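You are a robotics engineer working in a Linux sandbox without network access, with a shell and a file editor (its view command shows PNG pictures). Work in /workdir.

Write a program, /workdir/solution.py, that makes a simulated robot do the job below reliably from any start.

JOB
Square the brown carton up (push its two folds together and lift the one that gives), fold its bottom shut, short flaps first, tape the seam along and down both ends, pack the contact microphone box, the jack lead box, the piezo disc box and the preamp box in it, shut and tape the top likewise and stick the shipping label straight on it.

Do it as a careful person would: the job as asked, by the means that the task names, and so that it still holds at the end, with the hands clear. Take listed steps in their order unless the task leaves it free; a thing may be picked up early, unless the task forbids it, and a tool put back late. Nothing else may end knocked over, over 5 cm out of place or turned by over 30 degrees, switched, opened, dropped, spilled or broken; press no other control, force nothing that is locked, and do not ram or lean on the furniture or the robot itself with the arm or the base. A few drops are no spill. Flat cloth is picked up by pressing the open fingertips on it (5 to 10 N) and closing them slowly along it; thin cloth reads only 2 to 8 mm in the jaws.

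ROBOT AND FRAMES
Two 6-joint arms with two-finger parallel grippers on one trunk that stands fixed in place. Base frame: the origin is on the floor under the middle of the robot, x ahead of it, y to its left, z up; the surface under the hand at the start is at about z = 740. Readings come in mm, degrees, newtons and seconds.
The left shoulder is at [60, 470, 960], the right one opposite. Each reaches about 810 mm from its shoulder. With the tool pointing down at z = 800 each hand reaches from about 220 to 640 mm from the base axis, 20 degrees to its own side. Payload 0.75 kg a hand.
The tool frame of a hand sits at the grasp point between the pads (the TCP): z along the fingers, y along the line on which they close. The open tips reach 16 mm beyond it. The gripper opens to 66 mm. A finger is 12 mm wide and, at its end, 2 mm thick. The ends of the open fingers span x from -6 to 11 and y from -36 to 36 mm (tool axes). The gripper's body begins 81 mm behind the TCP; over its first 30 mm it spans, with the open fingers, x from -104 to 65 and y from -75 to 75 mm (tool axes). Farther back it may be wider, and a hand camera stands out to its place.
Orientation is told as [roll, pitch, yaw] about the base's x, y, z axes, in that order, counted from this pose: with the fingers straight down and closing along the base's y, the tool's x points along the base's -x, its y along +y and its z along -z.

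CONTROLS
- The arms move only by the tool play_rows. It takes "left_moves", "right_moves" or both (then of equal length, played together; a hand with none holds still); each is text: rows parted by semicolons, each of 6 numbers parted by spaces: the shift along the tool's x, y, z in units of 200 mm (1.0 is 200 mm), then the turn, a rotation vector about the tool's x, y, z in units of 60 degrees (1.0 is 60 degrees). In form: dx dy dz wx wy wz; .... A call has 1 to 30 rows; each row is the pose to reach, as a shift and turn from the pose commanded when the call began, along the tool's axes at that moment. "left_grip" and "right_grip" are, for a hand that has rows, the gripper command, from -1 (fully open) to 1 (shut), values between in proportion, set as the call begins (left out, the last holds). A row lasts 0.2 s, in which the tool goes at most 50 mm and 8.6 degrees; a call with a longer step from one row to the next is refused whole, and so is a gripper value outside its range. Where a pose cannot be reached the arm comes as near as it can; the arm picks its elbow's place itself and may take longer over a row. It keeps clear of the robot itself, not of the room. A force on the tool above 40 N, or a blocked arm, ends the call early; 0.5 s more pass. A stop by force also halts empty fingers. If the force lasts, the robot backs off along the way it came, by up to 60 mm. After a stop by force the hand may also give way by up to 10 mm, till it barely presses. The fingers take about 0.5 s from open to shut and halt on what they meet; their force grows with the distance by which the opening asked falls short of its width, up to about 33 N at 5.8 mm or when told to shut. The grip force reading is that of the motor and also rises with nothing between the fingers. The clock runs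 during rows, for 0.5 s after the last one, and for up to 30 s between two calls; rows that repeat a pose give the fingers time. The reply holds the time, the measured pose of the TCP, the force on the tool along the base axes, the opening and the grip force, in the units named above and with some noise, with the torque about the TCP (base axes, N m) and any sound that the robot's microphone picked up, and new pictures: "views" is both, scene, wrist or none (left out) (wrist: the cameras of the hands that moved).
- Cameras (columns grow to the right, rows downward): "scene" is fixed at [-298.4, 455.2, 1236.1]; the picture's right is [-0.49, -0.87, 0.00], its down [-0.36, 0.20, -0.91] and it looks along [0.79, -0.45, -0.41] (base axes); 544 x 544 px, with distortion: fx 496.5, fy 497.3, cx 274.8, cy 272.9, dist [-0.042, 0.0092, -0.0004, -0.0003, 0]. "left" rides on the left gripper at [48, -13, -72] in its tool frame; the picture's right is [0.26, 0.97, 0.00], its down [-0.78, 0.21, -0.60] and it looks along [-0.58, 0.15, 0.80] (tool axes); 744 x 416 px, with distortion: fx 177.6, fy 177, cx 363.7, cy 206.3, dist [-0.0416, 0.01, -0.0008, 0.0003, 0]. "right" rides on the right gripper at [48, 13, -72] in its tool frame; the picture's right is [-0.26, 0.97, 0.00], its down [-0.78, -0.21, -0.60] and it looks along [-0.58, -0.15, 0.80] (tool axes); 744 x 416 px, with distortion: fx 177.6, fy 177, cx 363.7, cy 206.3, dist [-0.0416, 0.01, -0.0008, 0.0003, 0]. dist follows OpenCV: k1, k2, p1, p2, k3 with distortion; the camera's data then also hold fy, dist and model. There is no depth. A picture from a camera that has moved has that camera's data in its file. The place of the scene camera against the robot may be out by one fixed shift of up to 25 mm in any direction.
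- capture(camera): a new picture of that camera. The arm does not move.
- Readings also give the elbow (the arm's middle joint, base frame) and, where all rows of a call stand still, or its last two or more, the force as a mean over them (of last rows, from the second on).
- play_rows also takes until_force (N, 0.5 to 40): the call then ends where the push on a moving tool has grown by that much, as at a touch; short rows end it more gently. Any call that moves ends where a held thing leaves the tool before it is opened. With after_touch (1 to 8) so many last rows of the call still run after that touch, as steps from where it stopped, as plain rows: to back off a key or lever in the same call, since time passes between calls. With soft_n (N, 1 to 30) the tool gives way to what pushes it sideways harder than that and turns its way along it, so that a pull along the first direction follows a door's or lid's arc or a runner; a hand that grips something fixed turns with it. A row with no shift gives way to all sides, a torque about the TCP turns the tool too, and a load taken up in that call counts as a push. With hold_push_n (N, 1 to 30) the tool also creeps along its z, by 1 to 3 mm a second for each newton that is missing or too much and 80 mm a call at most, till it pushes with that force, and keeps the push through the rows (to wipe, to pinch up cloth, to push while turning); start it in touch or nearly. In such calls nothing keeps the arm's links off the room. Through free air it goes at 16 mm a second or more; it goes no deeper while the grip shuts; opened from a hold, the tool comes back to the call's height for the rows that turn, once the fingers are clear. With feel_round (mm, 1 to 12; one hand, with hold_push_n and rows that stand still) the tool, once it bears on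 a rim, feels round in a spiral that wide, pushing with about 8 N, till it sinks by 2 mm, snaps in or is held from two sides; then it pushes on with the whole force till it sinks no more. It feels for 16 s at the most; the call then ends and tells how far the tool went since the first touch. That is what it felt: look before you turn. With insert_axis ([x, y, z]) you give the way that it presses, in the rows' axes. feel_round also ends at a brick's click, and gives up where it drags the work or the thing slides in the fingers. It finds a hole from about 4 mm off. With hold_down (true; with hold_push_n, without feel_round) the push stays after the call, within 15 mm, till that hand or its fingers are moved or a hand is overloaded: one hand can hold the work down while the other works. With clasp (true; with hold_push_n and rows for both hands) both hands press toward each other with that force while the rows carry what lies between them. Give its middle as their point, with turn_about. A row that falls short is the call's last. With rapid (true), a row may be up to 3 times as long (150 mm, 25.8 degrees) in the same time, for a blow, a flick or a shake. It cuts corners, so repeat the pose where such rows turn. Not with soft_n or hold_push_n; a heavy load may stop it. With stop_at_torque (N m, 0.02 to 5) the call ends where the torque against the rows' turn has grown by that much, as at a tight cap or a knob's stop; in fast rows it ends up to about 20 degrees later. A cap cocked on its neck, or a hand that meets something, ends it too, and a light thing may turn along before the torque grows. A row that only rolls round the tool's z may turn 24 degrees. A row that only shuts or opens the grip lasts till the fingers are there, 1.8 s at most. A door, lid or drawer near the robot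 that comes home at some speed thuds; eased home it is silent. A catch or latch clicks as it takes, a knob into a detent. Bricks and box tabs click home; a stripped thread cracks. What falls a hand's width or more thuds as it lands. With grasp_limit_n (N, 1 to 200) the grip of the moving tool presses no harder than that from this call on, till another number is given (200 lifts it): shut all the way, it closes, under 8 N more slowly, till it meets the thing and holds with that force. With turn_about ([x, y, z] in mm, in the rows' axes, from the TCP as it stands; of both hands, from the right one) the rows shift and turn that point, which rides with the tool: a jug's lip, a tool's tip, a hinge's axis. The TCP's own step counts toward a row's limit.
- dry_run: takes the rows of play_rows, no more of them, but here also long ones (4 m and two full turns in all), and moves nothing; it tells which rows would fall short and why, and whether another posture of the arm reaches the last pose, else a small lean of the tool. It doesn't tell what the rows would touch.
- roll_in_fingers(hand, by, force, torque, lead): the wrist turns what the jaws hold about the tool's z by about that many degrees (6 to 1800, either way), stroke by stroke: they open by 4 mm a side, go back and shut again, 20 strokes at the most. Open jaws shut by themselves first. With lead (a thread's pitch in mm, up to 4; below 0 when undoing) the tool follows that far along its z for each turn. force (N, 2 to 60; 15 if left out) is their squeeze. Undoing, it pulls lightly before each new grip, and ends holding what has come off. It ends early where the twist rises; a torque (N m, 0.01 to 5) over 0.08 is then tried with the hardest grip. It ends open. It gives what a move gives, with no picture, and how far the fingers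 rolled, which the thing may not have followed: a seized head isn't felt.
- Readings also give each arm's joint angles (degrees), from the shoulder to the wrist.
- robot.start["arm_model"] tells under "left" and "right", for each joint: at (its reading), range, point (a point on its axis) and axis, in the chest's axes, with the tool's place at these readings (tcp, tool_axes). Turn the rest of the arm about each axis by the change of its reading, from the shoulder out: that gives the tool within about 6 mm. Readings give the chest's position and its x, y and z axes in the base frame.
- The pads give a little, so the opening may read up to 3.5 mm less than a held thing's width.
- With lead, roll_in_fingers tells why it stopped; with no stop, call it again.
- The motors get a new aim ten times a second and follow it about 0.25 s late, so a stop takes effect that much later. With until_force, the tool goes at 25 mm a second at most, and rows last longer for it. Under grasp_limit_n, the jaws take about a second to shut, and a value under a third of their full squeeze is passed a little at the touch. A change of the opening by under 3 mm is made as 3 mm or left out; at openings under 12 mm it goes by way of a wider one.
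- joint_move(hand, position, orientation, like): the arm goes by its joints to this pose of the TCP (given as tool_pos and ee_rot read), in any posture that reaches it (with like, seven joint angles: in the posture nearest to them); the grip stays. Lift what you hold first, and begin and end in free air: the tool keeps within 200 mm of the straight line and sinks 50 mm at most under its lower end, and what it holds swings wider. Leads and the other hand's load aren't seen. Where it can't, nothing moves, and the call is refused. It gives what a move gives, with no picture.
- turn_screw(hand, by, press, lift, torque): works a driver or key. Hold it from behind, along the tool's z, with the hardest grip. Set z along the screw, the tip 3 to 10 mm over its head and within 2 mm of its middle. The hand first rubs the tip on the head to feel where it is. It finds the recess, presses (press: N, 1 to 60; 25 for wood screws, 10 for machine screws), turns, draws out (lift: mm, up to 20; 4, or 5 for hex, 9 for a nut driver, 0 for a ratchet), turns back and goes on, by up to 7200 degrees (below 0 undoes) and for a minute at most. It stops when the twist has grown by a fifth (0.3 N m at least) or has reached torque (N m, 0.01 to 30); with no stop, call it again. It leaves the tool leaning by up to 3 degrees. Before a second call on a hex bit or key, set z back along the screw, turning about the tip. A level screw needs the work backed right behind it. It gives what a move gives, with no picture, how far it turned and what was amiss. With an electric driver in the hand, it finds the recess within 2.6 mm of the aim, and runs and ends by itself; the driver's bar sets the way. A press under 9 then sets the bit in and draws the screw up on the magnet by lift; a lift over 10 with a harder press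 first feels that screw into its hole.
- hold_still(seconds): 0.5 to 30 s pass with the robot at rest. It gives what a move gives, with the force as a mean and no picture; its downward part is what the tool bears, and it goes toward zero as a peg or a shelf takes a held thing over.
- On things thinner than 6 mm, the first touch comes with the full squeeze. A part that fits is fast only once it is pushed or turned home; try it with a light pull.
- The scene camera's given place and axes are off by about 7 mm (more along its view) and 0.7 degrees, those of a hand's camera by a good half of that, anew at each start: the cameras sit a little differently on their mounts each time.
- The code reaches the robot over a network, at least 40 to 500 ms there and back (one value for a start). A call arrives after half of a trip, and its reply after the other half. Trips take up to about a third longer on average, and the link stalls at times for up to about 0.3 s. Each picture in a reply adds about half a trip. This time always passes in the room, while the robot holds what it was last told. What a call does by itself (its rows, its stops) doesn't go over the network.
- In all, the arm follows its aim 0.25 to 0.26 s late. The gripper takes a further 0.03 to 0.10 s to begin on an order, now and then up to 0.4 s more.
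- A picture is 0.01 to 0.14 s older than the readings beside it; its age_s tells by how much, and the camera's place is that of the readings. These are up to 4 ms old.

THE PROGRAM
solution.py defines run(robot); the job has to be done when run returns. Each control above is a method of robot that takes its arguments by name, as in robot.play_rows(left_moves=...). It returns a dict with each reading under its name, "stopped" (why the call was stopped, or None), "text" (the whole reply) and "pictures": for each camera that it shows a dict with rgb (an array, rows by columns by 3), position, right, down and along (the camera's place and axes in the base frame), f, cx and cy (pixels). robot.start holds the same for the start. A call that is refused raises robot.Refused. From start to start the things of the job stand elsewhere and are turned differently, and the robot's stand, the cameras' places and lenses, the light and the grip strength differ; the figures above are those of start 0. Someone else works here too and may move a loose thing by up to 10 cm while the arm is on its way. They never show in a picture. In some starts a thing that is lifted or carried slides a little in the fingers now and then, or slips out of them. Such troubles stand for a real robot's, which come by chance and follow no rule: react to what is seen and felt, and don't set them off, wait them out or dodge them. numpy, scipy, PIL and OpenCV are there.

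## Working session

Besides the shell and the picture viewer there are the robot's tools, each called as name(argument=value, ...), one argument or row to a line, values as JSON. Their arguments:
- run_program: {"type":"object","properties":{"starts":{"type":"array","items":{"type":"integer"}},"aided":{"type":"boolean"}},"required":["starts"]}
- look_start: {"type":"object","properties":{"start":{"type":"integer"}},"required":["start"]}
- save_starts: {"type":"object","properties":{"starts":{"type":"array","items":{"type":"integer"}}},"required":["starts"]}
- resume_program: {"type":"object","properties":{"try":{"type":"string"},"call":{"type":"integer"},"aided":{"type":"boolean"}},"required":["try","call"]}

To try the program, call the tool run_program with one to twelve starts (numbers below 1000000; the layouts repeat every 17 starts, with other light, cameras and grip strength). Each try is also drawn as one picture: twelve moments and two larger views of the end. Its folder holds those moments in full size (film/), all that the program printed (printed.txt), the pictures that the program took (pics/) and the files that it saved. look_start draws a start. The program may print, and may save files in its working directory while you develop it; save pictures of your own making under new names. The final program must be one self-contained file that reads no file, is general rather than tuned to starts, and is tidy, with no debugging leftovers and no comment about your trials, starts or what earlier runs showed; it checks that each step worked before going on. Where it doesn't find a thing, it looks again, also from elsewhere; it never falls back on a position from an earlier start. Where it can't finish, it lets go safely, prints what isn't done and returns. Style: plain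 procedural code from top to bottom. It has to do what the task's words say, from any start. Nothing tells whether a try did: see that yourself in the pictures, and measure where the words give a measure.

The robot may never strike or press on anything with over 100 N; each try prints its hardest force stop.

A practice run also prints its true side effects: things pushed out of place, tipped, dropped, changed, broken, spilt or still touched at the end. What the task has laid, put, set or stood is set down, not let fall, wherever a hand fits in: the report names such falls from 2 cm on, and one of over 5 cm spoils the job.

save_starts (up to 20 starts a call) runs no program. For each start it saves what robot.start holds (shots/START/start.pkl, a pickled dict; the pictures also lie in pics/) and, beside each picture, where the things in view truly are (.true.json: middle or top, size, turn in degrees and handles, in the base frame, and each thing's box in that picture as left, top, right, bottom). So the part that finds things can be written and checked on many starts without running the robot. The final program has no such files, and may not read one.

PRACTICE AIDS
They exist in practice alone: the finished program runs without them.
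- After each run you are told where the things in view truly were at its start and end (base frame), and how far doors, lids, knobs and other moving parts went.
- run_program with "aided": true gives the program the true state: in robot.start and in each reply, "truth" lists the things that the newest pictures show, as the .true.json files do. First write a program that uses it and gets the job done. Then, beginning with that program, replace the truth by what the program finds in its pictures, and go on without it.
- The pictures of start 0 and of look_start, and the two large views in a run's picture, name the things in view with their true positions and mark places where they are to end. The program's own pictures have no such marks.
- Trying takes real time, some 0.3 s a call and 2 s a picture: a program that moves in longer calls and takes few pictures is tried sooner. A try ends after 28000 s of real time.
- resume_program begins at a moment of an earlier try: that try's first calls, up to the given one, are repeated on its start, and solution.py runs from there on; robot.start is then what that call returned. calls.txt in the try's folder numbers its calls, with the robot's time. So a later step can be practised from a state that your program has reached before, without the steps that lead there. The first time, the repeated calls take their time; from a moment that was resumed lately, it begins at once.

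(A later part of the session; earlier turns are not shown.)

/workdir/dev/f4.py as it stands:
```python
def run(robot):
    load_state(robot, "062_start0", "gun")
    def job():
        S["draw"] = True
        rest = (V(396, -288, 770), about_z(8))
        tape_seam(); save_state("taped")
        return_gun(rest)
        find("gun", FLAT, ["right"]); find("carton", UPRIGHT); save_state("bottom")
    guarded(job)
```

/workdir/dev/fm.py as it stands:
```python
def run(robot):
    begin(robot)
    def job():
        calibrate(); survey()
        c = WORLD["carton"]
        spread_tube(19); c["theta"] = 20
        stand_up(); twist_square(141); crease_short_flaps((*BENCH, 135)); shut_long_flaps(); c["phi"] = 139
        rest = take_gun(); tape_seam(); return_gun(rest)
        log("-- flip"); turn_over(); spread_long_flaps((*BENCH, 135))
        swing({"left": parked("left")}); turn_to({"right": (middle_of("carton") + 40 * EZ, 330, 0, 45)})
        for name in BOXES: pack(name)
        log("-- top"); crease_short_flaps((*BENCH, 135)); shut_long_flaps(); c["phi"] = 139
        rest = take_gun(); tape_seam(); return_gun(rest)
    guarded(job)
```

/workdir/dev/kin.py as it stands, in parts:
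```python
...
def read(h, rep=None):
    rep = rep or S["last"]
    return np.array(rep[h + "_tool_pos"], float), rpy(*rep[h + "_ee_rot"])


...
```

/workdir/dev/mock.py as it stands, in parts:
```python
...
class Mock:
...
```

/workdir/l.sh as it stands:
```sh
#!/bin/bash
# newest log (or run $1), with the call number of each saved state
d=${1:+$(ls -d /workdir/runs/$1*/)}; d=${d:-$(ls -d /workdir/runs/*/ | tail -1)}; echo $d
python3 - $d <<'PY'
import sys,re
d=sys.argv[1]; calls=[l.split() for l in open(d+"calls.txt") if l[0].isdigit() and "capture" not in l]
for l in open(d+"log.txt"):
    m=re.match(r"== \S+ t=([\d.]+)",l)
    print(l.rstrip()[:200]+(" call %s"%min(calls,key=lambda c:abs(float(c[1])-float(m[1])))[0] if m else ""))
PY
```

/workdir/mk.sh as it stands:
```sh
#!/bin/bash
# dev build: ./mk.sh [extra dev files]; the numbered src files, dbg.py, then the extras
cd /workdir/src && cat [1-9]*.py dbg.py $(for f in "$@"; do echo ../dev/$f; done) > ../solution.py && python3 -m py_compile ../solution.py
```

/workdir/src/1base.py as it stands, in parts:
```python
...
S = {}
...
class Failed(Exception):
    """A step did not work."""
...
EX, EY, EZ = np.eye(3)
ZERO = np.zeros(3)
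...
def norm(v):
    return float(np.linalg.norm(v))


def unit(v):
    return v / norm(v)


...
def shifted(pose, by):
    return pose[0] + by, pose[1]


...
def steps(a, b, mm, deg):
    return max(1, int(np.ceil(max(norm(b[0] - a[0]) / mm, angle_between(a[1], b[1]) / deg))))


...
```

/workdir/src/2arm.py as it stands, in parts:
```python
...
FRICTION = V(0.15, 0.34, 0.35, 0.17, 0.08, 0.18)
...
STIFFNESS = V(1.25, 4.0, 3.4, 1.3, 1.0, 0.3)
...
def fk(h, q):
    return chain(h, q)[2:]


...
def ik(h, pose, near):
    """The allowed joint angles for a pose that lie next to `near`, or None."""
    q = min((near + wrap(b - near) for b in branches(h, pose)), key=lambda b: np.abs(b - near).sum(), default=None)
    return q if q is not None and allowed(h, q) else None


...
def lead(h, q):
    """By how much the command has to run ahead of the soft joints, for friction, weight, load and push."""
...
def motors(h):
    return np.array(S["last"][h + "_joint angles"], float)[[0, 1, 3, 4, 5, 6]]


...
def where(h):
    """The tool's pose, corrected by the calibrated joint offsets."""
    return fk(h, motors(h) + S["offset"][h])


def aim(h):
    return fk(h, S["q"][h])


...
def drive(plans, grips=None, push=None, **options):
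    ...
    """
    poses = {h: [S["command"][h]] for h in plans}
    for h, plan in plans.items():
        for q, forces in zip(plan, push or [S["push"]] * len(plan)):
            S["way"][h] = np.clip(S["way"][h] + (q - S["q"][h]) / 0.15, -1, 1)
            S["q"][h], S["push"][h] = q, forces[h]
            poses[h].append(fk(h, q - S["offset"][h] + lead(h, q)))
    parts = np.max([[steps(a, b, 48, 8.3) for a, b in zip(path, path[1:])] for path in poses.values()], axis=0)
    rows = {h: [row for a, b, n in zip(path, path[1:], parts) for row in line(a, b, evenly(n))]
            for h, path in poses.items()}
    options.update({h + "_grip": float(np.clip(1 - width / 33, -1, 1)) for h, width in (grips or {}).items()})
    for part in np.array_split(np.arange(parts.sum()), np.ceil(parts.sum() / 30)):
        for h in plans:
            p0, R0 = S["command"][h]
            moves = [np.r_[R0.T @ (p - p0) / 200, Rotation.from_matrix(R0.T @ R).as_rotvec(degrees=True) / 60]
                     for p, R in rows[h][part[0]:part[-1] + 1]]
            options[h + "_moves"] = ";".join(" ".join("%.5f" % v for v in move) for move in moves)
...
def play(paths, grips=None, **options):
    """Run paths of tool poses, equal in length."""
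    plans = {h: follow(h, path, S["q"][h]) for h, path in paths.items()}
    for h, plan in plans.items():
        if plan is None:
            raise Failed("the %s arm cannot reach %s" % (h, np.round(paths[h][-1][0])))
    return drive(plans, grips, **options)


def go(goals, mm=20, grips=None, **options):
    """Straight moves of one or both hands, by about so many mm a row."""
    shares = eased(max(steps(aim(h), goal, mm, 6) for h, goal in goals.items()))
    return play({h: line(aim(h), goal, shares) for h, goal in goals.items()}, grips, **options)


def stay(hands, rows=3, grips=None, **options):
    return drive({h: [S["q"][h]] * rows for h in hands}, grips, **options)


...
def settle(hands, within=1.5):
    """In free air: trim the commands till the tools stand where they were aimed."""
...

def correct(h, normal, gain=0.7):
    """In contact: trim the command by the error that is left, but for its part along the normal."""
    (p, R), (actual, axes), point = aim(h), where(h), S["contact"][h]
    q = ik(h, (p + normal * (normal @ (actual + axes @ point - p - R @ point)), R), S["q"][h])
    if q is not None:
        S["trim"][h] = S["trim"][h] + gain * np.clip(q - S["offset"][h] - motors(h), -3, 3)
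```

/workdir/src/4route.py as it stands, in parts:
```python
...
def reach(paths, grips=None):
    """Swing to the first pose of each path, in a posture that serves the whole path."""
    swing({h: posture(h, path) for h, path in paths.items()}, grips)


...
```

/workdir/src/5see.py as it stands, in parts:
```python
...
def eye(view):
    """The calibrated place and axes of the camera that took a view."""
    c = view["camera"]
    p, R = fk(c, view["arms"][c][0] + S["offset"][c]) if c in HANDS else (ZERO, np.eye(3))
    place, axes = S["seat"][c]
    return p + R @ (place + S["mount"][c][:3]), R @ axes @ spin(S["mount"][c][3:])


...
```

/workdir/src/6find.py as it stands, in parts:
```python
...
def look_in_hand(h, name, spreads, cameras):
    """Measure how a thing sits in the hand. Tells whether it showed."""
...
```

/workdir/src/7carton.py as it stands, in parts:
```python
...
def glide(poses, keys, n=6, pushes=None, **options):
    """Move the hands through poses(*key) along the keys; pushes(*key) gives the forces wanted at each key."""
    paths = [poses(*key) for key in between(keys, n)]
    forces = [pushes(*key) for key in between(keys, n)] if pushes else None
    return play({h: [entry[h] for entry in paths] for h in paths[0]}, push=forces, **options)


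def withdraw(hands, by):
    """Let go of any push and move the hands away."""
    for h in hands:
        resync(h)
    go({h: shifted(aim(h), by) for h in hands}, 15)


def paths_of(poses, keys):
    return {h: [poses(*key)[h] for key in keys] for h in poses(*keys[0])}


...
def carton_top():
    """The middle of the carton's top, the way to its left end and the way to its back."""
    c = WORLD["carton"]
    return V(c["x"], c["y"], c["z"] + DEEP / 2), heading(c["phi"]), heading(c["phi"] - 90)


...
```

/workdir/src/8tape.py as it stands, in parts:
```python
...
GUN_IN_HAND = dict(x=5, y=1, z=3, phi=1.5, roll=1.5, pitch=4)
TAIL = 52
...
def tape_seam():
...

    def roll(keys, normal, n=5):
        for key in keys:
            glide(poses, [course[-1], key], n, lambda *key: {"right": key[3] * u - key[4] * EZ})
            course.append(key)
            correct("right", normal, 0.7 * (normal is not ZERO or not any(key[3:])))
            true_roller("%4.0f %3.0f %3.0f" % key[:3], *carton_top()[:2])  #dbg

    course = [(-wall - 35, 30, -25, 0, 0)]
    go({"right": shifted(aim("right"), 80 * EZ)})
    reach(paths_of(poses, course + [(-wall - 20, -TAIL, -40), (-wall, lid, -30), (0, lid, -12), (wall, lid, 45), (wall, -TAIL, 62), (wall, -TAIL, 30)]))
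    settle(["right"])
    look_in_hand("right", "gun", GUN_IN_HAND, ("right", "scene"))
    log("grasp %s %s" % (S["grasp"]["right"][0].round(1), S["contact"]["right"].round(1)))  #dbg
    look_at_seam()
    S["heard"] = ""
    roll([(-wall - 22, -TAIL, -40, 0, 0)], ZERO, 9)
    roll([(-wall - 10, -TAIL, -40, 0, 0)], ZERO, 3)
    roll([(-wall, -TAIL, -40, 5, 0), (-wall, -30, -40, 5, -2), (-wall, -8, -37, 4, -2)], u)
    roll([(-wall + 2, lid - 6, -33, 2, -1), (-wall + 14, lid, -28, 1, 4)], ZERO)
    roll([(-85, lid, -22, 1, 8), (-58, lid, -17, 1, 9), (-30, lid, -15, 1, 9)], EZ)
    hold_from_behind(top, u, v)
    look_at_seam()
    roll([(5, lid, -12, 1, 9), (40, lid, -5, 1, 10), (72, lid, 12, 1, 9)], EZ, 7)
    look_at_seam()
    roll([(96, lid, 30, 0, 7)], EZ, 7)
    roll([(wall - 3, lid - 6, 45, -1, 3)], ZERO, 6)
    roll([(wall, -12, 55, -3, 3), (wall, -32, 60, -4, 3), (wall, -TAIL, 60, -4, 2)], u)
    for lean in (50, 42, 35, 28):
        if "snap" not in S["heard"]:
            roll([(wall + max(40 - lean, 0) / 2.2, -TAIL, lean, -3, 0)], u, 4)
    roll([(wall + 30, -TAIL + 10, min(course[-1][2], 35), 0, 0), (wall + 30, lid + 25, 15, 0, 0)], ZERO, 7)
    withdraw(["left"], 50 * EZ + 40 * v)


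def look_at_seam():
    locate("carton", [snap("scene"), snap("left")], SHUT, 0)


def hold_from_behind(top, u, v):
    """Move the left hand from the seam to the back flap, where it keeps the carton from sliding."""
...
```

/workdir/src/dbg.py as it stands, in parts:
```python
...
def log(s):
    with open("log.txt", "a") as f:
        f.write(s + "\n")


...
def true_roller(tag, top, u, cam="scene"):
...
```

```bash
cd /workdir && python3 - <<'EOF'
p='src/8tape.py'; s=open(p).read()
a=s.index("    def roll(keys"); b=s.index("    course = [")
s=s[:a]+'''    def roll(keys, normal, n=5):
        for key in keys:
            glide(poses, [course[-1], key], n, lambda *key: {"right": key[3] * u - key[4] * EZ})
            course.append(key)
            for _ in range(3):
                if correct("right", normal) < 7:
                    break
                true_roller("   lag", *carton_top()[:2])  #dbg
                stay(["right"], 2)
            true_roller("%4.0f %3.0f %3.0f" % key[:3], *carton_top()[:2])  #dbg

'''+s[b:]
s=s.replace('''(-wall, -8, -37, 4, -2)], u)
    roll([(-wall + 2, lid - 6, -33, 2, -1), (-wall + 14, lid, -28, 1, 4)], ZERO)
    roll([(-85, lid, -22, 1, 8), ''','''(-wall, -8, -37, 4, -2), (-wall + 3, lid + 1, -33, 2, -2)], u)
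    roll([(-wall + 20, lid, -28, 2, 1), (-85, lid, -22, 1, 8), ''')
s=s.replace("roll([(wall - 3, lid - 6, 45, -1, 3)], ZERO, 6)","roll([(wall - 3, lid - 6, 45, -1, 3)], unit(u + EZ), 6)")
open(p,'w').write(s)
p='src/2arm.py'; s=open(p).read()
a=s.index("def correct(")
s=s[:a]+'''def correct(h, normal):
    """In contact: trim the command by the error that is left, but for its part along the normal. Gives that error."""
    (p, R), (actual, axes), point = aim(h), where(h), S["contact"][h]
    error = actual + axes @ point - p - R @ point
    q = ik(h, (p + normal * (normal @ error), R), S["q"][h])
    if q is not None:
        S["trim"][h] = S["trim"][h] + 0.7 * np.clip(q - S["offset"][h] - motors(h), -3, 3)
    return norm(error - normal * (normal @ error))


'''
open(p,'w').write(s)
EOF
./mk.sh f4.py && echo ok
```

```text
ok
```

resume_program(
  try="062_start0",
  call=99,
  aided=true,
)

```text
start 0: the program ran to its end; ended at 315 s after 76 calls; force stops 2, the hardest at 40 N; side effects: pk gun is still touched; pk gun does not stay where it was left; picture: runs/065_start0/film.png
truly, at the start (base frame, mm): brown carton middle [424.0, 85.0, 742.0], turned -90.0 degrees; contact microphone box middle [418.0, 416.0, 767.0], turned 76.0 degrees; brown carton inside top [382.0, 85.0, 818.0], turned -90.0 degrees; jack lead box middle [453.0, 251.0, 764.0], turned -176.0 degrees; piezo disc box middle [603.0, 314.0, 762.0], turned 47.0 degrees; preamp box middle [312.0, 270.0, 766.0], turned 41.0 degrees; shipping label middle [427.0, -441.0, 815.0], turned -84.0 degrees; brown carton back bottom flap middle [338.0, -65.0, 751.0], turned to 0.0 degrees (shut 90.0, open 0.0); brown carton back wall middle [425.0, -65.0, 751.0], turned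 to 178.0 degrees (shut 90.0, open 0.0); brown carton right bottom flap middle [342.0, -95.0, 744.0], turned to -0.0 degrees (shut 90.0, open 0.0); brown carton front bottom flap middle [338.0, 85.0, 742.0], turned to 0.0 degrees (shut 90.0, open 0.0); brown carton left bottom flap middle [342.0, 115.0, 748.0], turned to 0.0 degrees (shut 90.0, open 0.0); brown carton back top flap middle [511.0, -65.0, 751.0], turned to 0.0 degrees (shut 90.0, open 0.0); brown carton left wall middle [424.0, 115.0, 748.0], turned to 2.0 degrees (shut 90.0, open 0.0); brown carton front top flap middle [511.0, 85.0, 742.0], turned to 0.0 degrees (shut 90.0, open 0.0); brown carton left top flap middle [507.0, 115.0, 748.0], turned to 0.0 degrees (shut 90.0, open 0.0)
truly, at the end (base frame, mm): brown carton middle [340.0, -86.0, 864.0], turned -41.0 degrees; contact microphone box middle [418.0, 416.0, 767.0], turned 76.0 degrees; brown carton inside top [390.0, -27.0, 906.0], turned -41.0 degrees; jack lead box middle [453.0, 251.0, 764.0], turned -176.0 degrees; piezo disc box middle [603.0, 314.0, 762.0], turned 47.0 degrees; preamp box middle [312.0, 270.0, 766.0], turned 41.0 degrees; red tape gun middle [231.0, 112.0, 909.0], turned -47.0 degrees; brown carton back bottom flap middle [411.0, 6.0, 912.0], turned to 90.3 degrees (shut 90.0, open 0.0); brown carton back wall middle [435.0, 35.0, 864.0], turned to 87.6 degrees (shut 90.0, open 0.0); brown carton left bottom flap middle [337.0, 21.0, 908.0], turned to 90.0 degrees (shut 90.0, open 0.0); brown carton left wall middle [307.0, 45.0, 864.0], turned to 92.4 degrees (shut 90.0, open 0.0); brown carton front bottom flap middle [365.0, -57.0, 912.0], turned to 90.3 degrees (shut 90.0, open 0.0); brown carton left top flap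 middle [306.0, 45.0, 782.0], turned to -1.3 degrees (shut 90.0, open 0.0); brown carton back top flap middle [435.0, 34.0, 778.0], turned to 2.0 degrees (shut 90.0, open 0.0); brown carton right top flap middle [468.0, -95.0, 782.0], turned to 1.1 degrees (shut 90.0, open 0.0); order board middle [442.0, 357.0, 744.0], turned -83.0 degrees
truly, parts that move: brown carton back bottom flap turns from 90 (shut) to 0 (open) degrees: 0 at the start, 0 to 90.4 on the way, 90.3 at the end; brown carton back wall turns from 90 (shut) to 0 (open) degrees: 178 at the start, 87.6 to 178 on the way, 87.6 at the end; brown carton right bottom flap turns from 90 (shut) to 0 (open) degrees: -0 at the start, -0 to -0 on the way, -0 at the end; brown carton front bottom flap turns from 90 (shut) to 0 (open) degrees: 0 at the start, 0 to 90.3 on the way, 90.3 at the end; brown carton left bottom flap turns from 90 (shut) to 0 (open) degrees: 0 at the start, 0 to 90.1 on the way, 90 at the end; brown carton back top flap turns from 90 (shut) to 0 (open) degrees: 0 at the start, 0 to 11.4 on the way, 2 at the end; brown carton left wall turns from 90 (shut) to 0 (open) degrees: 2 at the start, 2 to 92.4 on the way, 92.4 at the end; brown carton front top flap turns from 90 (shut) to 0 (open) degrees: 0 at the start, -4.1 to 4.8 on the way, 0.9 at the end
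```

```bash
cd /workdir && ./l.sh | cut -c1-150
```

```text
/workdir/runs/065_start0/
  see#2 gun 0.77 [1,-0,0] phi 0 tilt 87 || err [-3, -2, -1] yaw 36 tilt 88
grasp [ 2.5  0.3 -1.2] [157.1  32.9 103.3]
  see#4 carton 0.92 [389,-27,863] phi 139 th 90 92/92/88/92 || [389,-24,864] yaw -41 tilt 90 phi 139 th 92 b 90/90/90/? t 3/-1/?/?
  -142 -52 -40 read [-144,-2,-55] F [3,-3,-1] w 21.8 true [-144,3,-55] lean -39 tip -0 c [2,1]
  -130 -52 -40 read [-130,0,-56] F [-10,11,-7] w 21.8 true [-131,2,-56] lean -40 tip 0 c [2,1]
  -120 -52 -40 read [-117,-1,-52] F [-12,10,-8] w 21.9 true [-119,4,-53] lean -39 tip -1 c [2,1]
  -120 -30 -40 read [-115,0,-29] F [-5,3,-11] w 21.9 true [-119,6,-33] lean -38 tip -1 c [2,1] r
  -120  -8 -37 read [-115,1,-6] F [-5,2,-10] w 21.9 true [-119,6,-9] lean -36 tip -1 c [2,1]
     lag read [-101,5,21] F [-2,3,-9] w 21.9 true [-107,9,18] lean -33 tip -0 c [2,1]
     lag read [-105,3,21] F [-8,12,-4] w 21.9 true [-110,7,19] lean -31 tip -1 c [2,1]
  -118  15 -33 read [-105,2,18] F [-8,12,-3] w 21.9 true [-109,6,15] lean -31 tip -1 c [2,1]
     lag read [-86,-2,13] F [-6,10,0] w 21.8 true [-88,2,13] lean -29 tip -0 c [2,1] snap, r
     lag read [-94,-5,13] F [6,-9,-6] w 21.8 true [-95,-1,14] lean -27 tip -1 c [2,1]
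  -100  14 -28 read [-99,-3,13] F [5,-7,-3] w 21.8 true [-101,2,13] lean -27 tip -1 c [2,1]
     lag read [-103,2,9] F [-7,8,5] w 21.9 true [-97,5,14] lean -25 tip 0 c [2,1] r
   -85  14 -22 read [-80,0,6] F [-5,8,5] w 22.1 true [-72,4,15] lean -27 tip 0 c [2,1] r
   -58  14 -17 read [-59,-1,6] F [-4,6,6] w 22.2 true [-51,-1,13] lean -20 tip 1 c [2,1] r
   -30  14 -15 read [-31,-1,7] F [-4,8,6] w 22.2 true [-24,0,13] lean -18 tip 0 c [2,1] r
behind t=284.2 | l [419,32,930] off [0,-4,5] F [7,-5,24] w 65.8
  see#6 carton 0.81 [386,-22,863] phi 139 th 90 92/92/88/92 || [390,-23,864] yaw -41 tilt 90 phi 139 th 92 b 90/90/90/? t 4/-1/3/?
     5  14 -12 read [6,-1,7] F [-4,8,8] w 22.2 true [17,0,14] lean -16 tip 0 c [-4,4] rr
    40  14  -5 read [40,-2,8] F [-2,-3,5] w 22.2 true [51,-2,14] lean -9 tip 1 c [-4,6] r
    72  14  12 read [71,5,11] F [-3,-3,9] w 21.9 true [72,2,14] lean 14 tip 1 c [-4,9] r
  see#8 carton 0.85 [390,-17,863] phi 139 th 90 92/92/88/92 || [394,-18,864] yaw -41 tilt 90 th 92 b 90/90/90/? t 9/-1/-2/1
     lag read [86,0,10] F [-3,-4,3] w 21.9 true [83,-2,15] lean 34 tip 2 c [-3,5] r
     lag read [87,0,9] F [-4,-3,4] w 21.9 true [84,-2,14] lean 34 tip 1 c [-3,5]
    96  14  30 read [94,1,9] F [2,3,7] w 21.9 true [93,-1,14] lean 31 tip 1 c [-4,6]
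     lag read [131,-3,-8] F [-11,-10,-6] w 21.8 true [130,-4,-4] lean 42 tip -0 c [-4,6]
     lag read [124,-2,-2] F [-9,-11,-7] w 21.8 true [123,-3,3] lean 44 tip -0 c [-4,6]
   118   8  45 read [120,0,5] F [-10,-10,-7] w 21.8 true [121,-1,7] lean 44 tip -0 c [-4,6]
   120 -12  55 read [115,1,-12] F [-12,-11,-6] w 21.8 true [116,1,-10] lean 55 tip 0 c [-4,6]
   120 -32  60 read [114,1,-34] F [-10,-11,-4] w 21.8 true [117,0,-32] lean 60 tip 0 c [-4,6]
   120 -52  60 read [114,0,-48] F [3,0,-1] w 21.8 true [115,-3,-46] lean 60 tip -0 c [-4,6]
   !! 310.5 stops so far: 1, the hardest at 40 N / stopped in row 4 (right hand): the force on the tool passed its limit at 40 N (the readings are fro
   150 -42  35 read [116,-7,-86] F [-9,-9,-4] w 21.8 true [118,-7,-85] lean 56 tip 3 c [-4,-8]
   !! 311.9 stops so far: 2, the hardest at 40 N / stopped in row 3 (right hand): the force on the tool passed its limit at 40 N (the readings are fro
   150  39  15 read [122,-15,-119] F [-8,-9,-4] w 21.8 true [126,-16,-117] lean 52 tip 5 c [-4,-8] snap
   !! 314.3 stops so far: 2, the hardest at 40 N
== taped t=314.3 call 174
return_gun(rest) | reach({"right": [shifted(down, 90 * EZ), down]}) | swing({h: posture(h, path) for h, path in paths.items()}, grips) | raise Failed(
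```

```bash
cd /workdir && ls runs/065_start0/pics | grep png | tr '\n' ' '; grep -n "" runs/065_start0/calls.txt | sed -n '150,172p' | cut -c1-100; cat dev/mont.py
```

```text
139_right.png 140_scene.png 141_scene.png 142_left.png 144_scene.png 146_scene.png 148_scene.png 150_scene.png 152_scene.png 154_scene.png 156_scene.png 158_scene.png 160_scene.png 162_scene.png 164_scene.png 166_scene.png 168_scene.png 170_scene.png 172_scene.png 177_scene.png 178_left.png 180_scene.png 182_scene.png 184_scene.png 185_scene.png 186_left.png 188_scene.png 190_scene.png 192_scene.png 194_scene.png 196_scene.png 198_scene.png 200_scene.png 202_scene.png 204_scene.png 206_scene.png 208_scene.png 150:150 292.5 s capture
151:151 292.9 s capture
152:152 295.2 s play_rows
153:153 295.4 s capture
154:154 296.6 s play_rows
155:155 296.7 s capture
156:156 297.9 s play_rows
157:157 298.1 s capture
158:158 300.2 s play_rows
159:159 300.4 s capture
160:160 301.6 s play_rows
161:161 301.8 s capture
162:162 303.0 s play_rows
163:163 303.2 s capture
164:164 304.9 s play_rows
165:165 305.1 s capture
166:166 306.9 s play_rows
167:167 307.1 s capture
168:168 308.9 s play_rows
169:169 309.1 s capture
170:170 310.5 s play_rows
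171:171 310.6 s capture
172:172 311.9 s play_rows
import sys
from PIL import Image, ImageDraw
def mont(files, cols=2, scale=1.0, out='/workdir/v/m.png'):
    ims=[]
    for f in files:
        crop=None
        if '@' in f:
            f,c=f.split('@'); crop=tuple(int(v) for v in c.split(','))
        im=Image.open(f).convert('RGB')
        if crop: im=im.crop(crop)
        im=im.resize((int(im.width*scale),int(im.height*scale)),Image.LANCZOS)
        ImageDraw.Draw(im).text((3,3),f.split('/')[-1],fill=(255,0,255))
        ims.append(im)
    w=max(i.width for i in ims); h=max(i.height for i in ims)
    rows=(len(ims)+cols-1)//cols
    M=Image.new('RGB',(w*min(cols,len(ims)),h*rows))
    for k,i in enumerate(ims): M.paste(i,(w*(k%cols),h*(k//cols)))
    M.save(out)
if __name__=='__main__':
    mont(sys.argv[3:],int(sys.argv[1]),float(sys.argv[2]))
```

```bash
cd /workdir/runs/065_start0/pics && python3 ../../../dev/mont.py 3 2.5 $(for n in 152 158 160 170 184 202; do echo ${n}_scene.png@200,230,420,400; done)
```

```text
(no output)
```

View /workdir/v/m.png

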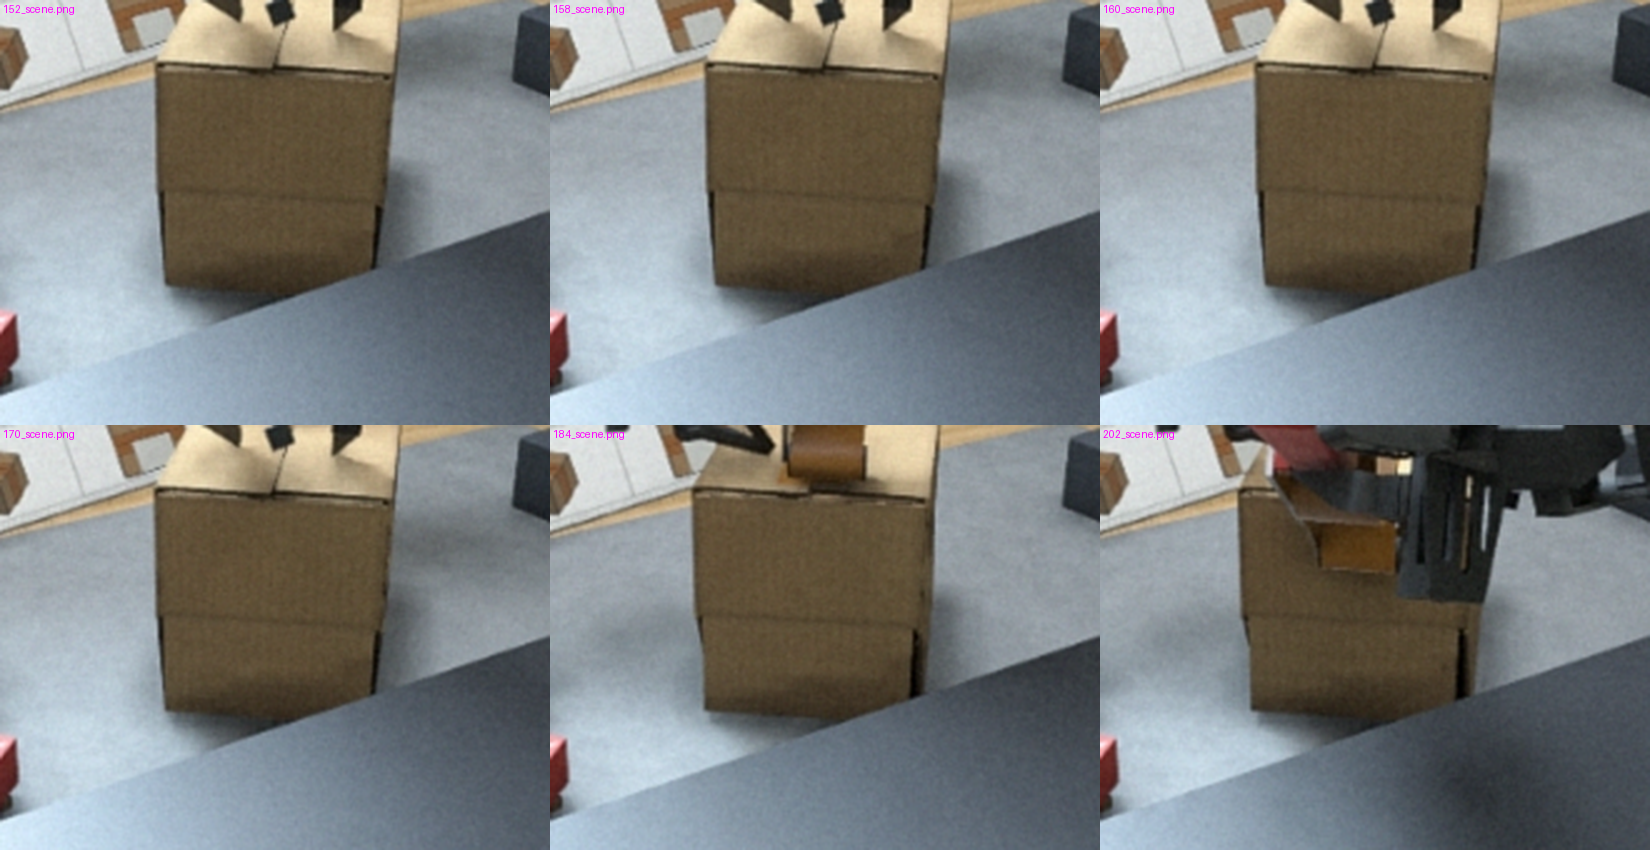

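```bash
cd /workdir/runs/065_start0/pics && python3 ../../../dev/mont.py 3 2.6 $(for n in 152 158 160 170 182; do echo ${n}_scene.png@235,130,405,270; done) 178_left.png@290,60,460,200
```

```text
(no output)
```

View /workdir/v/m.png

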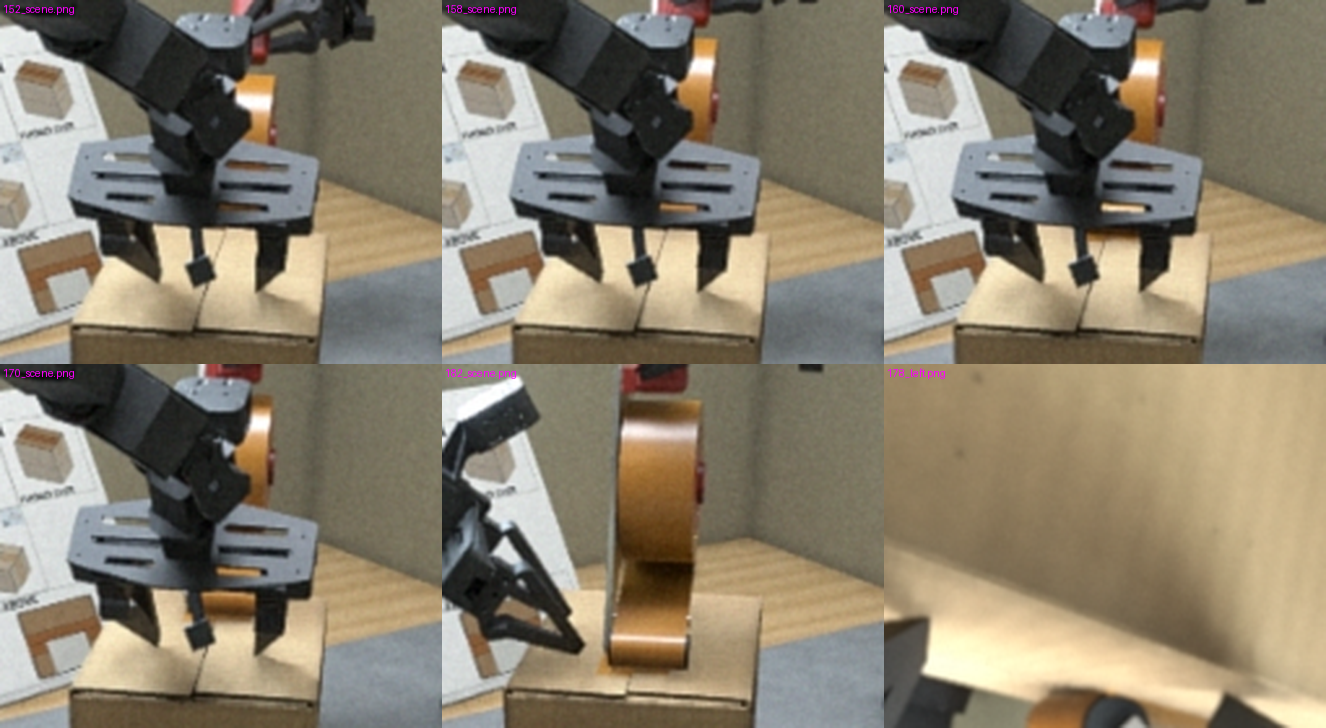

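```bash
cd /workdir/runs/065_start0 && ls film; python3 -c "
from PIL import Image
import glob
for f in sorted(glob.glob('film/*'))[-3:]: print(f, Image.open(f).size)
print(Image.open('film.png').size)"; grep -n "snap" /workdir/runs/0[4-5]*/log.txt | cut -c1-220 | head -20
```

```text
00_230s.png
01_247s.png
02_254s.png
03_261s.png
04_266s.png
05_270s.png
06_284s.png
07_292s.png
08_297s.png
09_303s.png
10_309s.png
11_315s.png
film/09_303s.png (640, 400)
film/10_309s.png (640, 400)
film/11_315s.png (640, 400)
(1280, 1000)
/workdir/runs/044_start2/log.txt:27:   !! heard: snap
/workdir/runs/055_start0/log.txt:8:    views = [snap("scene")]
/workdir/runs/055_start0/log.txt:10:  File "solution.py", line 660, in snap
/workdir/runs/055_start1/log.txt:8:    views = [snap("scene")]
/workdir/runs/055_start1/log.txt:10:  File "solution.py", line 660, in snap
/workdir/runs/055_start10/log.txt:8:    views = [snap("scene")]
/workdir/runs/055_start10/log.txt:10:  File "solution.py", line 660, in snap
```

```bash
cd /workdir/runs/065_start0 && python3 ../../dev/mont.py 3 0.8 film/05_270s.png film/06_284s.png film/07_292s.png film/08_297s.png film/09_303s.png film/11_315s.png; sed -n 12,32p /workdir/runs/044_start2/log.txt | cut -c1-150
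```

```text
   !! heard: rip
104 926 35 t=269.4  | r [253,99,1095] off [-2,5,-3] F [1,-9,-2] w 21.9
   roller true [107.   6. 926.] read [108.   4. 923.] lean 34 tip 0.4 yaw -1.1
   truth: Kb=90 Kt=1 Kw=89 brown carton [341, -79, 864] yaw -39.0 tilt 90 fb=90 lb=91 lw=91 rb=92 rw=91
124 922 50 t=273.8  | r [207,134,1063] off [0,0,-5] F [0,-14,-6] w 21.9
   roller true [125.   2. 917.] read [126.  -1. 916.] lean 48 tip 0.3 yaw 0.8
   truth: Kb=90 Kt=1 Kw=89 brown carton [341, -79, 864] yaw -39.0 tilt 90 fb=90 lb=91 lw=91 rb=92 rw=91
   !! heard: rip
121 895 60 t=277.3  | r [198,143,1012] off [7,-4,-6] F [-3,-10,-4] w 23.2
   roller true [129.  -8. 877.] read [116.  -3. 886.] lean 53 tip 1.1 yaw 5.0
   truth: Kb=90 Kt=1 Kw=89 brown carton [341, -79, 864] yaw -39.0 tilt 90 fb=90 lb=91 lw=91 rb=92 rw=91
   !! heard: rip
121 862 60 t=279.9  | r [196,142,980] off [5,-5,-5] F [-6,-2,-1] w 23.2
   roller true [128. -10. 845.] read [114.  -3. 856.] lean 53 tip 2.4 yaw 3.8
   truth: Kb=90 Kt=0 Kw=89 brown carton [341, -79, 864] yaw -39.0 tilt 90 fb=90 lb=91 lw=91 rb=92 rw=91
   !! heard: snap
121 862 48 t=282.7  | r [217,124,1007] off [4,-5,-5] F [-6,20,-7] w 24.0
   roller true [132. -14. 848.] read [109.  -2. 861.] lean 41 tip 4.0 yaw 3.8
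   truth: Kb=90 Kt=0 Kw=89 brown carton [341, -79, 864] yaw -39.0 tilt 90 fb=90 lb=91 lw=91 rb=92 rw=91
121 862 36 t=285.5  | r [243,98,1042] off [3,-9,9] F [-6,18,-2] w 24.0
   roller true [136. -14. 864.] read [111.  -1. 871.] lean 27 tip 3.3 yaw 2.4
```

View /workdir/v/m.png

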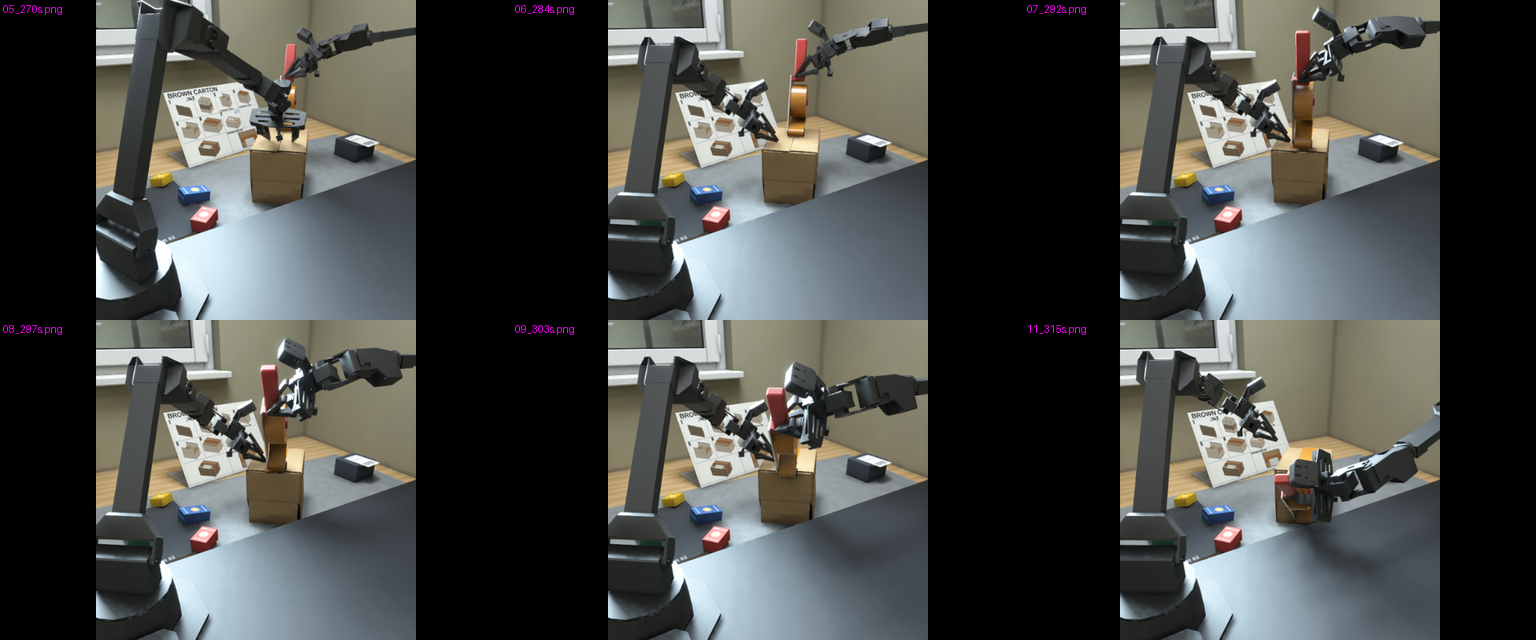

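```bash
cd /workdir && cat > /tmp/t4.py <<'EOF'
import sys,json; sys.argv=['x']
exec(open('/workdir/dev/mock.py').read().split('if __name__')[0])
for l in open('/workdir/runs/065_start0/servo.jsonl'):
    d=json.loads(l)
    if d['h']=='right' and d['t']>286: print(d['t'],np.round(d['qm']).astype(int).tolist(),np.round(d['plan'][-1]).astype(int).tolist(),np.round(d['F']).astype(int).tolist(),d['stop'] and 'stop')
EOF
python3 /tmp/t4.py
```

```text
287.1 [43, 7, 92, 27, 27, -23] [43, 7, 91, 25, 28, -22] [8, 4, 8] None
289.5 [53, 6, 91, 0, 26, 0] [54, 6, 90, -1, 27, 2] [0, -4, 5] None
292.1 [71, 12, 83, -40, 37, 27] [71, 11, 82, -39, 39, 28] [0, -5, 9] None
295.2 [83, 24, 69, -57, 55, 29] [83, 24, 68, -56, 55, 31] [0, -5, 3] None
296.6 [83, 24, 69, -57, 55, 29] [83, 24, 68, -56, 55, 31] [1, -5, 4] None
297.9 [83, 24, 68, -57, 55, 31] [83, 24, 68, -56, 55, 31] [0, 3, 7] None
300.2 [92, 37, 56, -65, 66, 31] [91, 37, 54, -66, 67, 26] [2, -14, -6] None
301.6 [91, 37, 55, -66, 67, 29] [91, 37, 54, -66, 67, 26] [0, -14, -7] None
303.0 [91, 37, 55, -66, 67, 28] [91, 37, 54, -66, 67, 26] [1, -14, -7] None
304.9 [94, 47, 48, -72, 72, 24] [94, 46, 48, -72, 72, 24] [2, -16, -6] None
306.9 [95, 51, 48, -76, 73, 25] [96, 52, 46, -76, 73, 24] [0, -15, -4] None
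308.9 [95, 51, 50, -77, 72, 28] [96, 53, 48, -76, 73, 27] [-2, 3, -1] None
310.5 [94, 51, 54, -74, 70, 31] [90, 36, 61, -63, 61, 37] [1, -13, -4] stop
311.9 [93, 50, 57, -70, 66, 35] [81, 21, 63, -43, 54, 30] [0, -12, -4] stop
```

```bash
cd /workdir && ./mk.sh fm.py && cat > /tmp/t5.py <<'EOF'
import sys,json; sys.argv=['x']
exec(open('/workdir/dev/mock.py').read().split('if __name__')[0])
def felt(h,q,tau):
    p,R=fk(h,q); J=[]
    for d in np.eye(6)*0.01:
        p2,R2=fk(h,q+d); J.append(np.r_[(p2-p)/1000,Rotation.from_matrix(R2@R.T).as_rotvec()]/np.radians(0.01))
    return np.linalg.solve(np.array(J),tau)[:3]
TC=FRICTION*STIFFNESS
for run_ in ('063','065'):
  for l in open('/workdir/runs/%s_start0/servo.jsonl'%run_):
    d=json.loads(l)
    if d['h']=='right' and d['t']>(290 if run_=='063' else 299): 
        pl=np.array(d['plan']); v=(pl[-1]-pl[-2])/0.2 if len(pl)>1 else 0*pl[0]
        print(d['t'],np.round(d['qm']).astype(int).tolist(),'v',v.round().astype(int).tolist(),np.round(d['F']).astype(int).tolist(),felt('right',np.array(d['qm']),TC*np.array(d['way'])).round().astype(int).tolist(),d['stop'] and 'stop')
rec=[]
_drive=drive
def drive(plans,*a,**k):
    for h,plan in plans.items():
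        pl=np.array([S['q'][h]]+list(plan)); 
        best=max((norm(felt(h,b,TC*(np.clip((b-a)/0.15,-1,1)+(b-a)/0.2/15))),i) for i,(a,b) in enumerate(zip(pl,pl[1:])))
        i=best[1]; rec.append((round(best[0]),S['robot'].calls,h[0],pl[i+1].round().astype(int).tolist(),((pl[i+1]-pl[i])/0.2).round().astype(int).tolist(),sys._getframe(1).f_code.co_name))
    return _drive(plans,*a,**k)
run(Mock(0))
for r in sorted([r for r in rec if r[1]<85],reverse=True)[:14]: print(r)
EOF
python3 /tmp/t5.py
```

```text
291.1 [96, 49, 50, -75, 75, 26] v [1, 5, -2, -3, 2, 0] [-2, -13, -4] [-2, 18, 1] None
293.1 [96, 50, 52, -76, 74, 28] v [0, 1, 2, -1, -1, 3] [-3, 4, 0] [0, -5, -3] None
294.8 [93, 41, 62, -72, 68, 34] v [-4, -11, 11, 6, -8, 7] [-5, 20, -6] [1, -15, -1] None
296.6 [90, 34, 68, -68, 63, 38] v [-4, -8, 8, 5, -7, 5] [-5, 19, -6] [1, -13, -1] None
298.6 [92, 39, 57, -65, 67, 33] v [3, 6, -13, 2, 5, -5] [1, -15, -7] [-1, 17, 3] None
300.2 [92, 37, 56, -65, 66, 31] v [6, 13, -14, -7, 9, -6] [2, -14, -6] [-1, 16, 3] None
301.6 [91, 37, 55, -66, 67, 29] v [0, 0, 0, 0, 0, 0] [0, -14, -7] [-1, 16, 3] None
303.0 [91, 37, 55, -66, 67, 28] v [0, 0, 0, 0, 0, 0] [1, -14, -7] [-1, 16, 3] None
304.9 [94, 47, 48, -72, 72, 24] v [3, 10, -7, -6, 5, -3] [2, -16, -6] [-2, 20, 3] None
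306.9 [95, 51, 48, -76, 73, 25] v [1, 5, -2, -3, 2, 0] [0, -15, -4] [-2, 20, 1] None
308.9 [95, 51, 50, -77, 72, 28] v [0, 1, 2, -1, -1, 3] [-2, 3, -1] [0, -5, -3] None
310.5 [94, 51, 54, -74, 70, 31] v [-5, -11, 10, 10, -10, 7] [1, -13, -4] [2, -17, 0] stop
311.9 [93, 50, 57, -70, 66, 35] v [-8, -8, -1, 17, -4, -7] [0, -12, -4] [0, 4, 3] stop
(54, 16, 'r', [37, 12, 78, -79, 2, 111], [3, 1, -3, 21, 25, 2], '<genexpr>')
(53, 30, 'r', [35, 45, 53, 22, 85, -12], [1, 20, -37, -2, 24, -16], 'play')
(46, 13, 'r', [54, 21, 107, -63, -11, 17], [-6, -5, -10, -112, 5, 117], 'play')
(45, 34, 'r', [36, 40, 47, 21, 93, -1], [7, -17, 19, -12, -14, 34], '<genexpr>')
(43, 0, 'r', [52, 30, 59, 0, 91, 52], [-15, -22, 29, 0, -8, -14], '<genexpr>')
(42, 16, 'l', [48, 31, 54, 0, 95, -18], [10, 17, -24, 0, 8, -19], '<genexpr>')
(40, 27, 'l', [49, 23, 67, 4, 86, 56], [-9, -20, 34, 15, -29, -13], '<genexpr>')
(33, 78, 'r', [91, 37, 54, -64, 72, 31], [6, 13, -14, -7, 9, -6], 'play')
(32, 66, 'l', [34, 33, 77, 55, 67, -98], [-4, 20, -30, -2, 30, -14], 'play')
(30, 82, 'r', [95, 46, 48, -70, 76, 29], [3, 10, -7, -6, 5, -3], 'play')
(27, 32, 'r', [36, 44, 43, 25, 97, -6], [1, 0, -9, 0, 8, 4], 'play')
(27, 27, 'r', [47, 22, 67, 0, 90, 39], [6, -12, 17, 1, -5, 6], '<genexpr>')
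(24, 41, 'r', [37, 16, 135, -86, 16, -67], [0, 12, 1, -45, -2, 47], 'play')
(22, 77, 'r', [83, 23, 68, -54, 60, 35], [8, 10, -11, -10, 11, -1], 'play')
```

```bash
cd /workdir
python3 - <<'EOF'
p='src/2arm.py'; s=open(p).read()
a=s.index("def drive("); b=s.index("    rows = {h: [row")
s=s[:a]+'''def drive(plans, grips=None, push=None, pace=48, **options):
    """Play plans of joint angles (equal in length), with friction, load and the pushes wanted at each step fed forward.

    A stretched arm goes slowly, since its friction then reads as a great force. Tells whether the plans ran to their end.
    """
    poses, parts = {h: [S["command"][h]] for h in plans}, 1
    for h, plan in plans.items():
        angles = np.array([S["q"][h], *plan])
        for q, forces in zip(plan, push or [S["push"]] * len(plan)):
            S["way"][h] = np.clip(S["way"][h] + (q - S["q"][h]) / 0.15, -1, 1)
            S["q"][h], S["push"][h] = q, forces[h]
            poses[h].append(fk(h, q - S["offset"][h] + lead(h, q)))
        slow = np.abs(np.diff(angles[:, 1:3], axis=0)).max(axis=1) / np.interp(angles[1:, 2], (52, 100), (1, 8.1))
        parts = np.maximum(parts, np.maximum(np.ceil(slow), [steps(a, b, pace, 8.3) for a, b in zip(poses[h], poses[h][1:])])).astype(int)
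'''+s[b:]
s=s.replace("return drive(plans, grips, **options)","return drive(plans, grips, pace=30, **options)")
a=s.index("def correct(")
s=s[:a]+'''def correct(h, normal):
    """In contact: trim the command by the error that is left, but for its part along the normal."""
    p, R = aim(h)
    q = ik(h, (p + normal * (normal @ (touch_point(h) - p - R @ S["contact"][h])), R), S["q"][h])
    if q is not None:
        S["trim"][h] = S["trim"][h] + 0.7 * np.clip(q - S["offset"][h] - motors(h), -3, 3)


def touch_point(h):
    """Where the fingertips are, or the working end of what they hold."""
    p, R = where(h)
    return p + R @ S["contact"][h]


'''
open(p,'w').write(s)
p='src/8tape.py'; s=open(p).read()
a=s.index("    def roll(keys"); b=s.index("def look_at_seam")
s=s[:a]+'''    def roll(keys, normal=None, n=5):
        for key in keys:
            glide(poses, [course[-1], key], n, lambda *key: {"right": key[3] * u - key[4] * EZ})
            course.append(key)
            if normal is not None:
                correct("right", normal)
            true_roller("%4.0f %3.0f %3.0f" % key[:3], *carton_top()[:2])  #dbg

    course = [(-wall - 35, 30, -25, 0, 0)]
    go({"right": shifted(aim("right"), 80 * EZ)})
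    reach(paths_of(poses, course + [(-wall - 20, -TAIL, -40), (-wall, lid, -20), (0, lid, -12), (wall, lid, 45), (wall, -TAIL, 62), (wall, -TAIL, 30)]))
    settle(["right"])
    look_in_hand("right", "gun", GUN_IN_HAND, ("right", "scene"))
    log("grasp %s %s" % (S["grasp"]["right"][0].round(1), S["contact"]["right"].round(1)))  #dbg
    look_at_seam()
    S["heard"] = ""
    roll([(-wall - 22, -TAIL, -40, 0, 0)], ZERO, 9)
    roll([(-wall - 10, -TAIL, -40, 0, 0)], ZERO, 3)
    roll([(-wall, -TAIL, -40, 5, 0), (-wall, -30, -38, 5, -2), (-wall, -8, -28, 4, -2)], u)
    for more in range(0, 16, 2):
        roll([(-wall + 2 + 1.5 * more, lid - 6 + 0.6 * more, -21, 2, -1)], n=3 if more else 5)
        if (touch_point("right") - carton_top()[0]) @ u > -wall + 15:
            break
    else:
        raise Failed("the tape gun does not get over the carton's edge")
    roll([(-wall + 22, lid, -20, 1, 4)], n=3)
    roll([(-80, lid, -18, 1, 8), (-55, lid, -16, 1, 9), (-30, lid, -15, 1, 9)], EZ)
    hold_from_behind(top, u, v)
    look_at_seam()
    roll([(5, lid, -12, 1, 9), (40, lid, -5, 1, 10), (70, lid, 12, 1, 9)], EZ, 7)
    look_at_seam()
    roll([(92, lid, 28, 0, 6)], EZ, 7)
    roll([(wall - 12, lid - 1, 40, -1, 3), (wall - 2, lid - 10, 48, -2, 2)], n=4)
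    roll([(wall, -12, 55, -3, 2), (wall, -32, 59, -4, 3), (wall, -TAIL, 59, -4, 2)], u)
    whole = "rip" in S["heard"] and "snap" not in S["heard"]
    S["heard"] = ""
    for lean in (50, 42, 35, 28):
        if "snap" not in S["heard"]:
            roll([(wall + max(40 - lean, 0) / 2.2, -TAIL, lean, -3, 0)], u, 4)
    roll([(wall + 30, -TAIL + 10, min(course[-1][2], 35), 0, 0), (wall + 30, lid + 25, 15, 0, 0)], ZERO, 7)
    withdraw(["left"], 50 * EZ + 40 * v)
    return whole and "snap" in S["heard"]


'''+s[b:]
open(p,'w').write(s)
EOF
./mk.sh f4.py && echo ok
```

```text
ok
```

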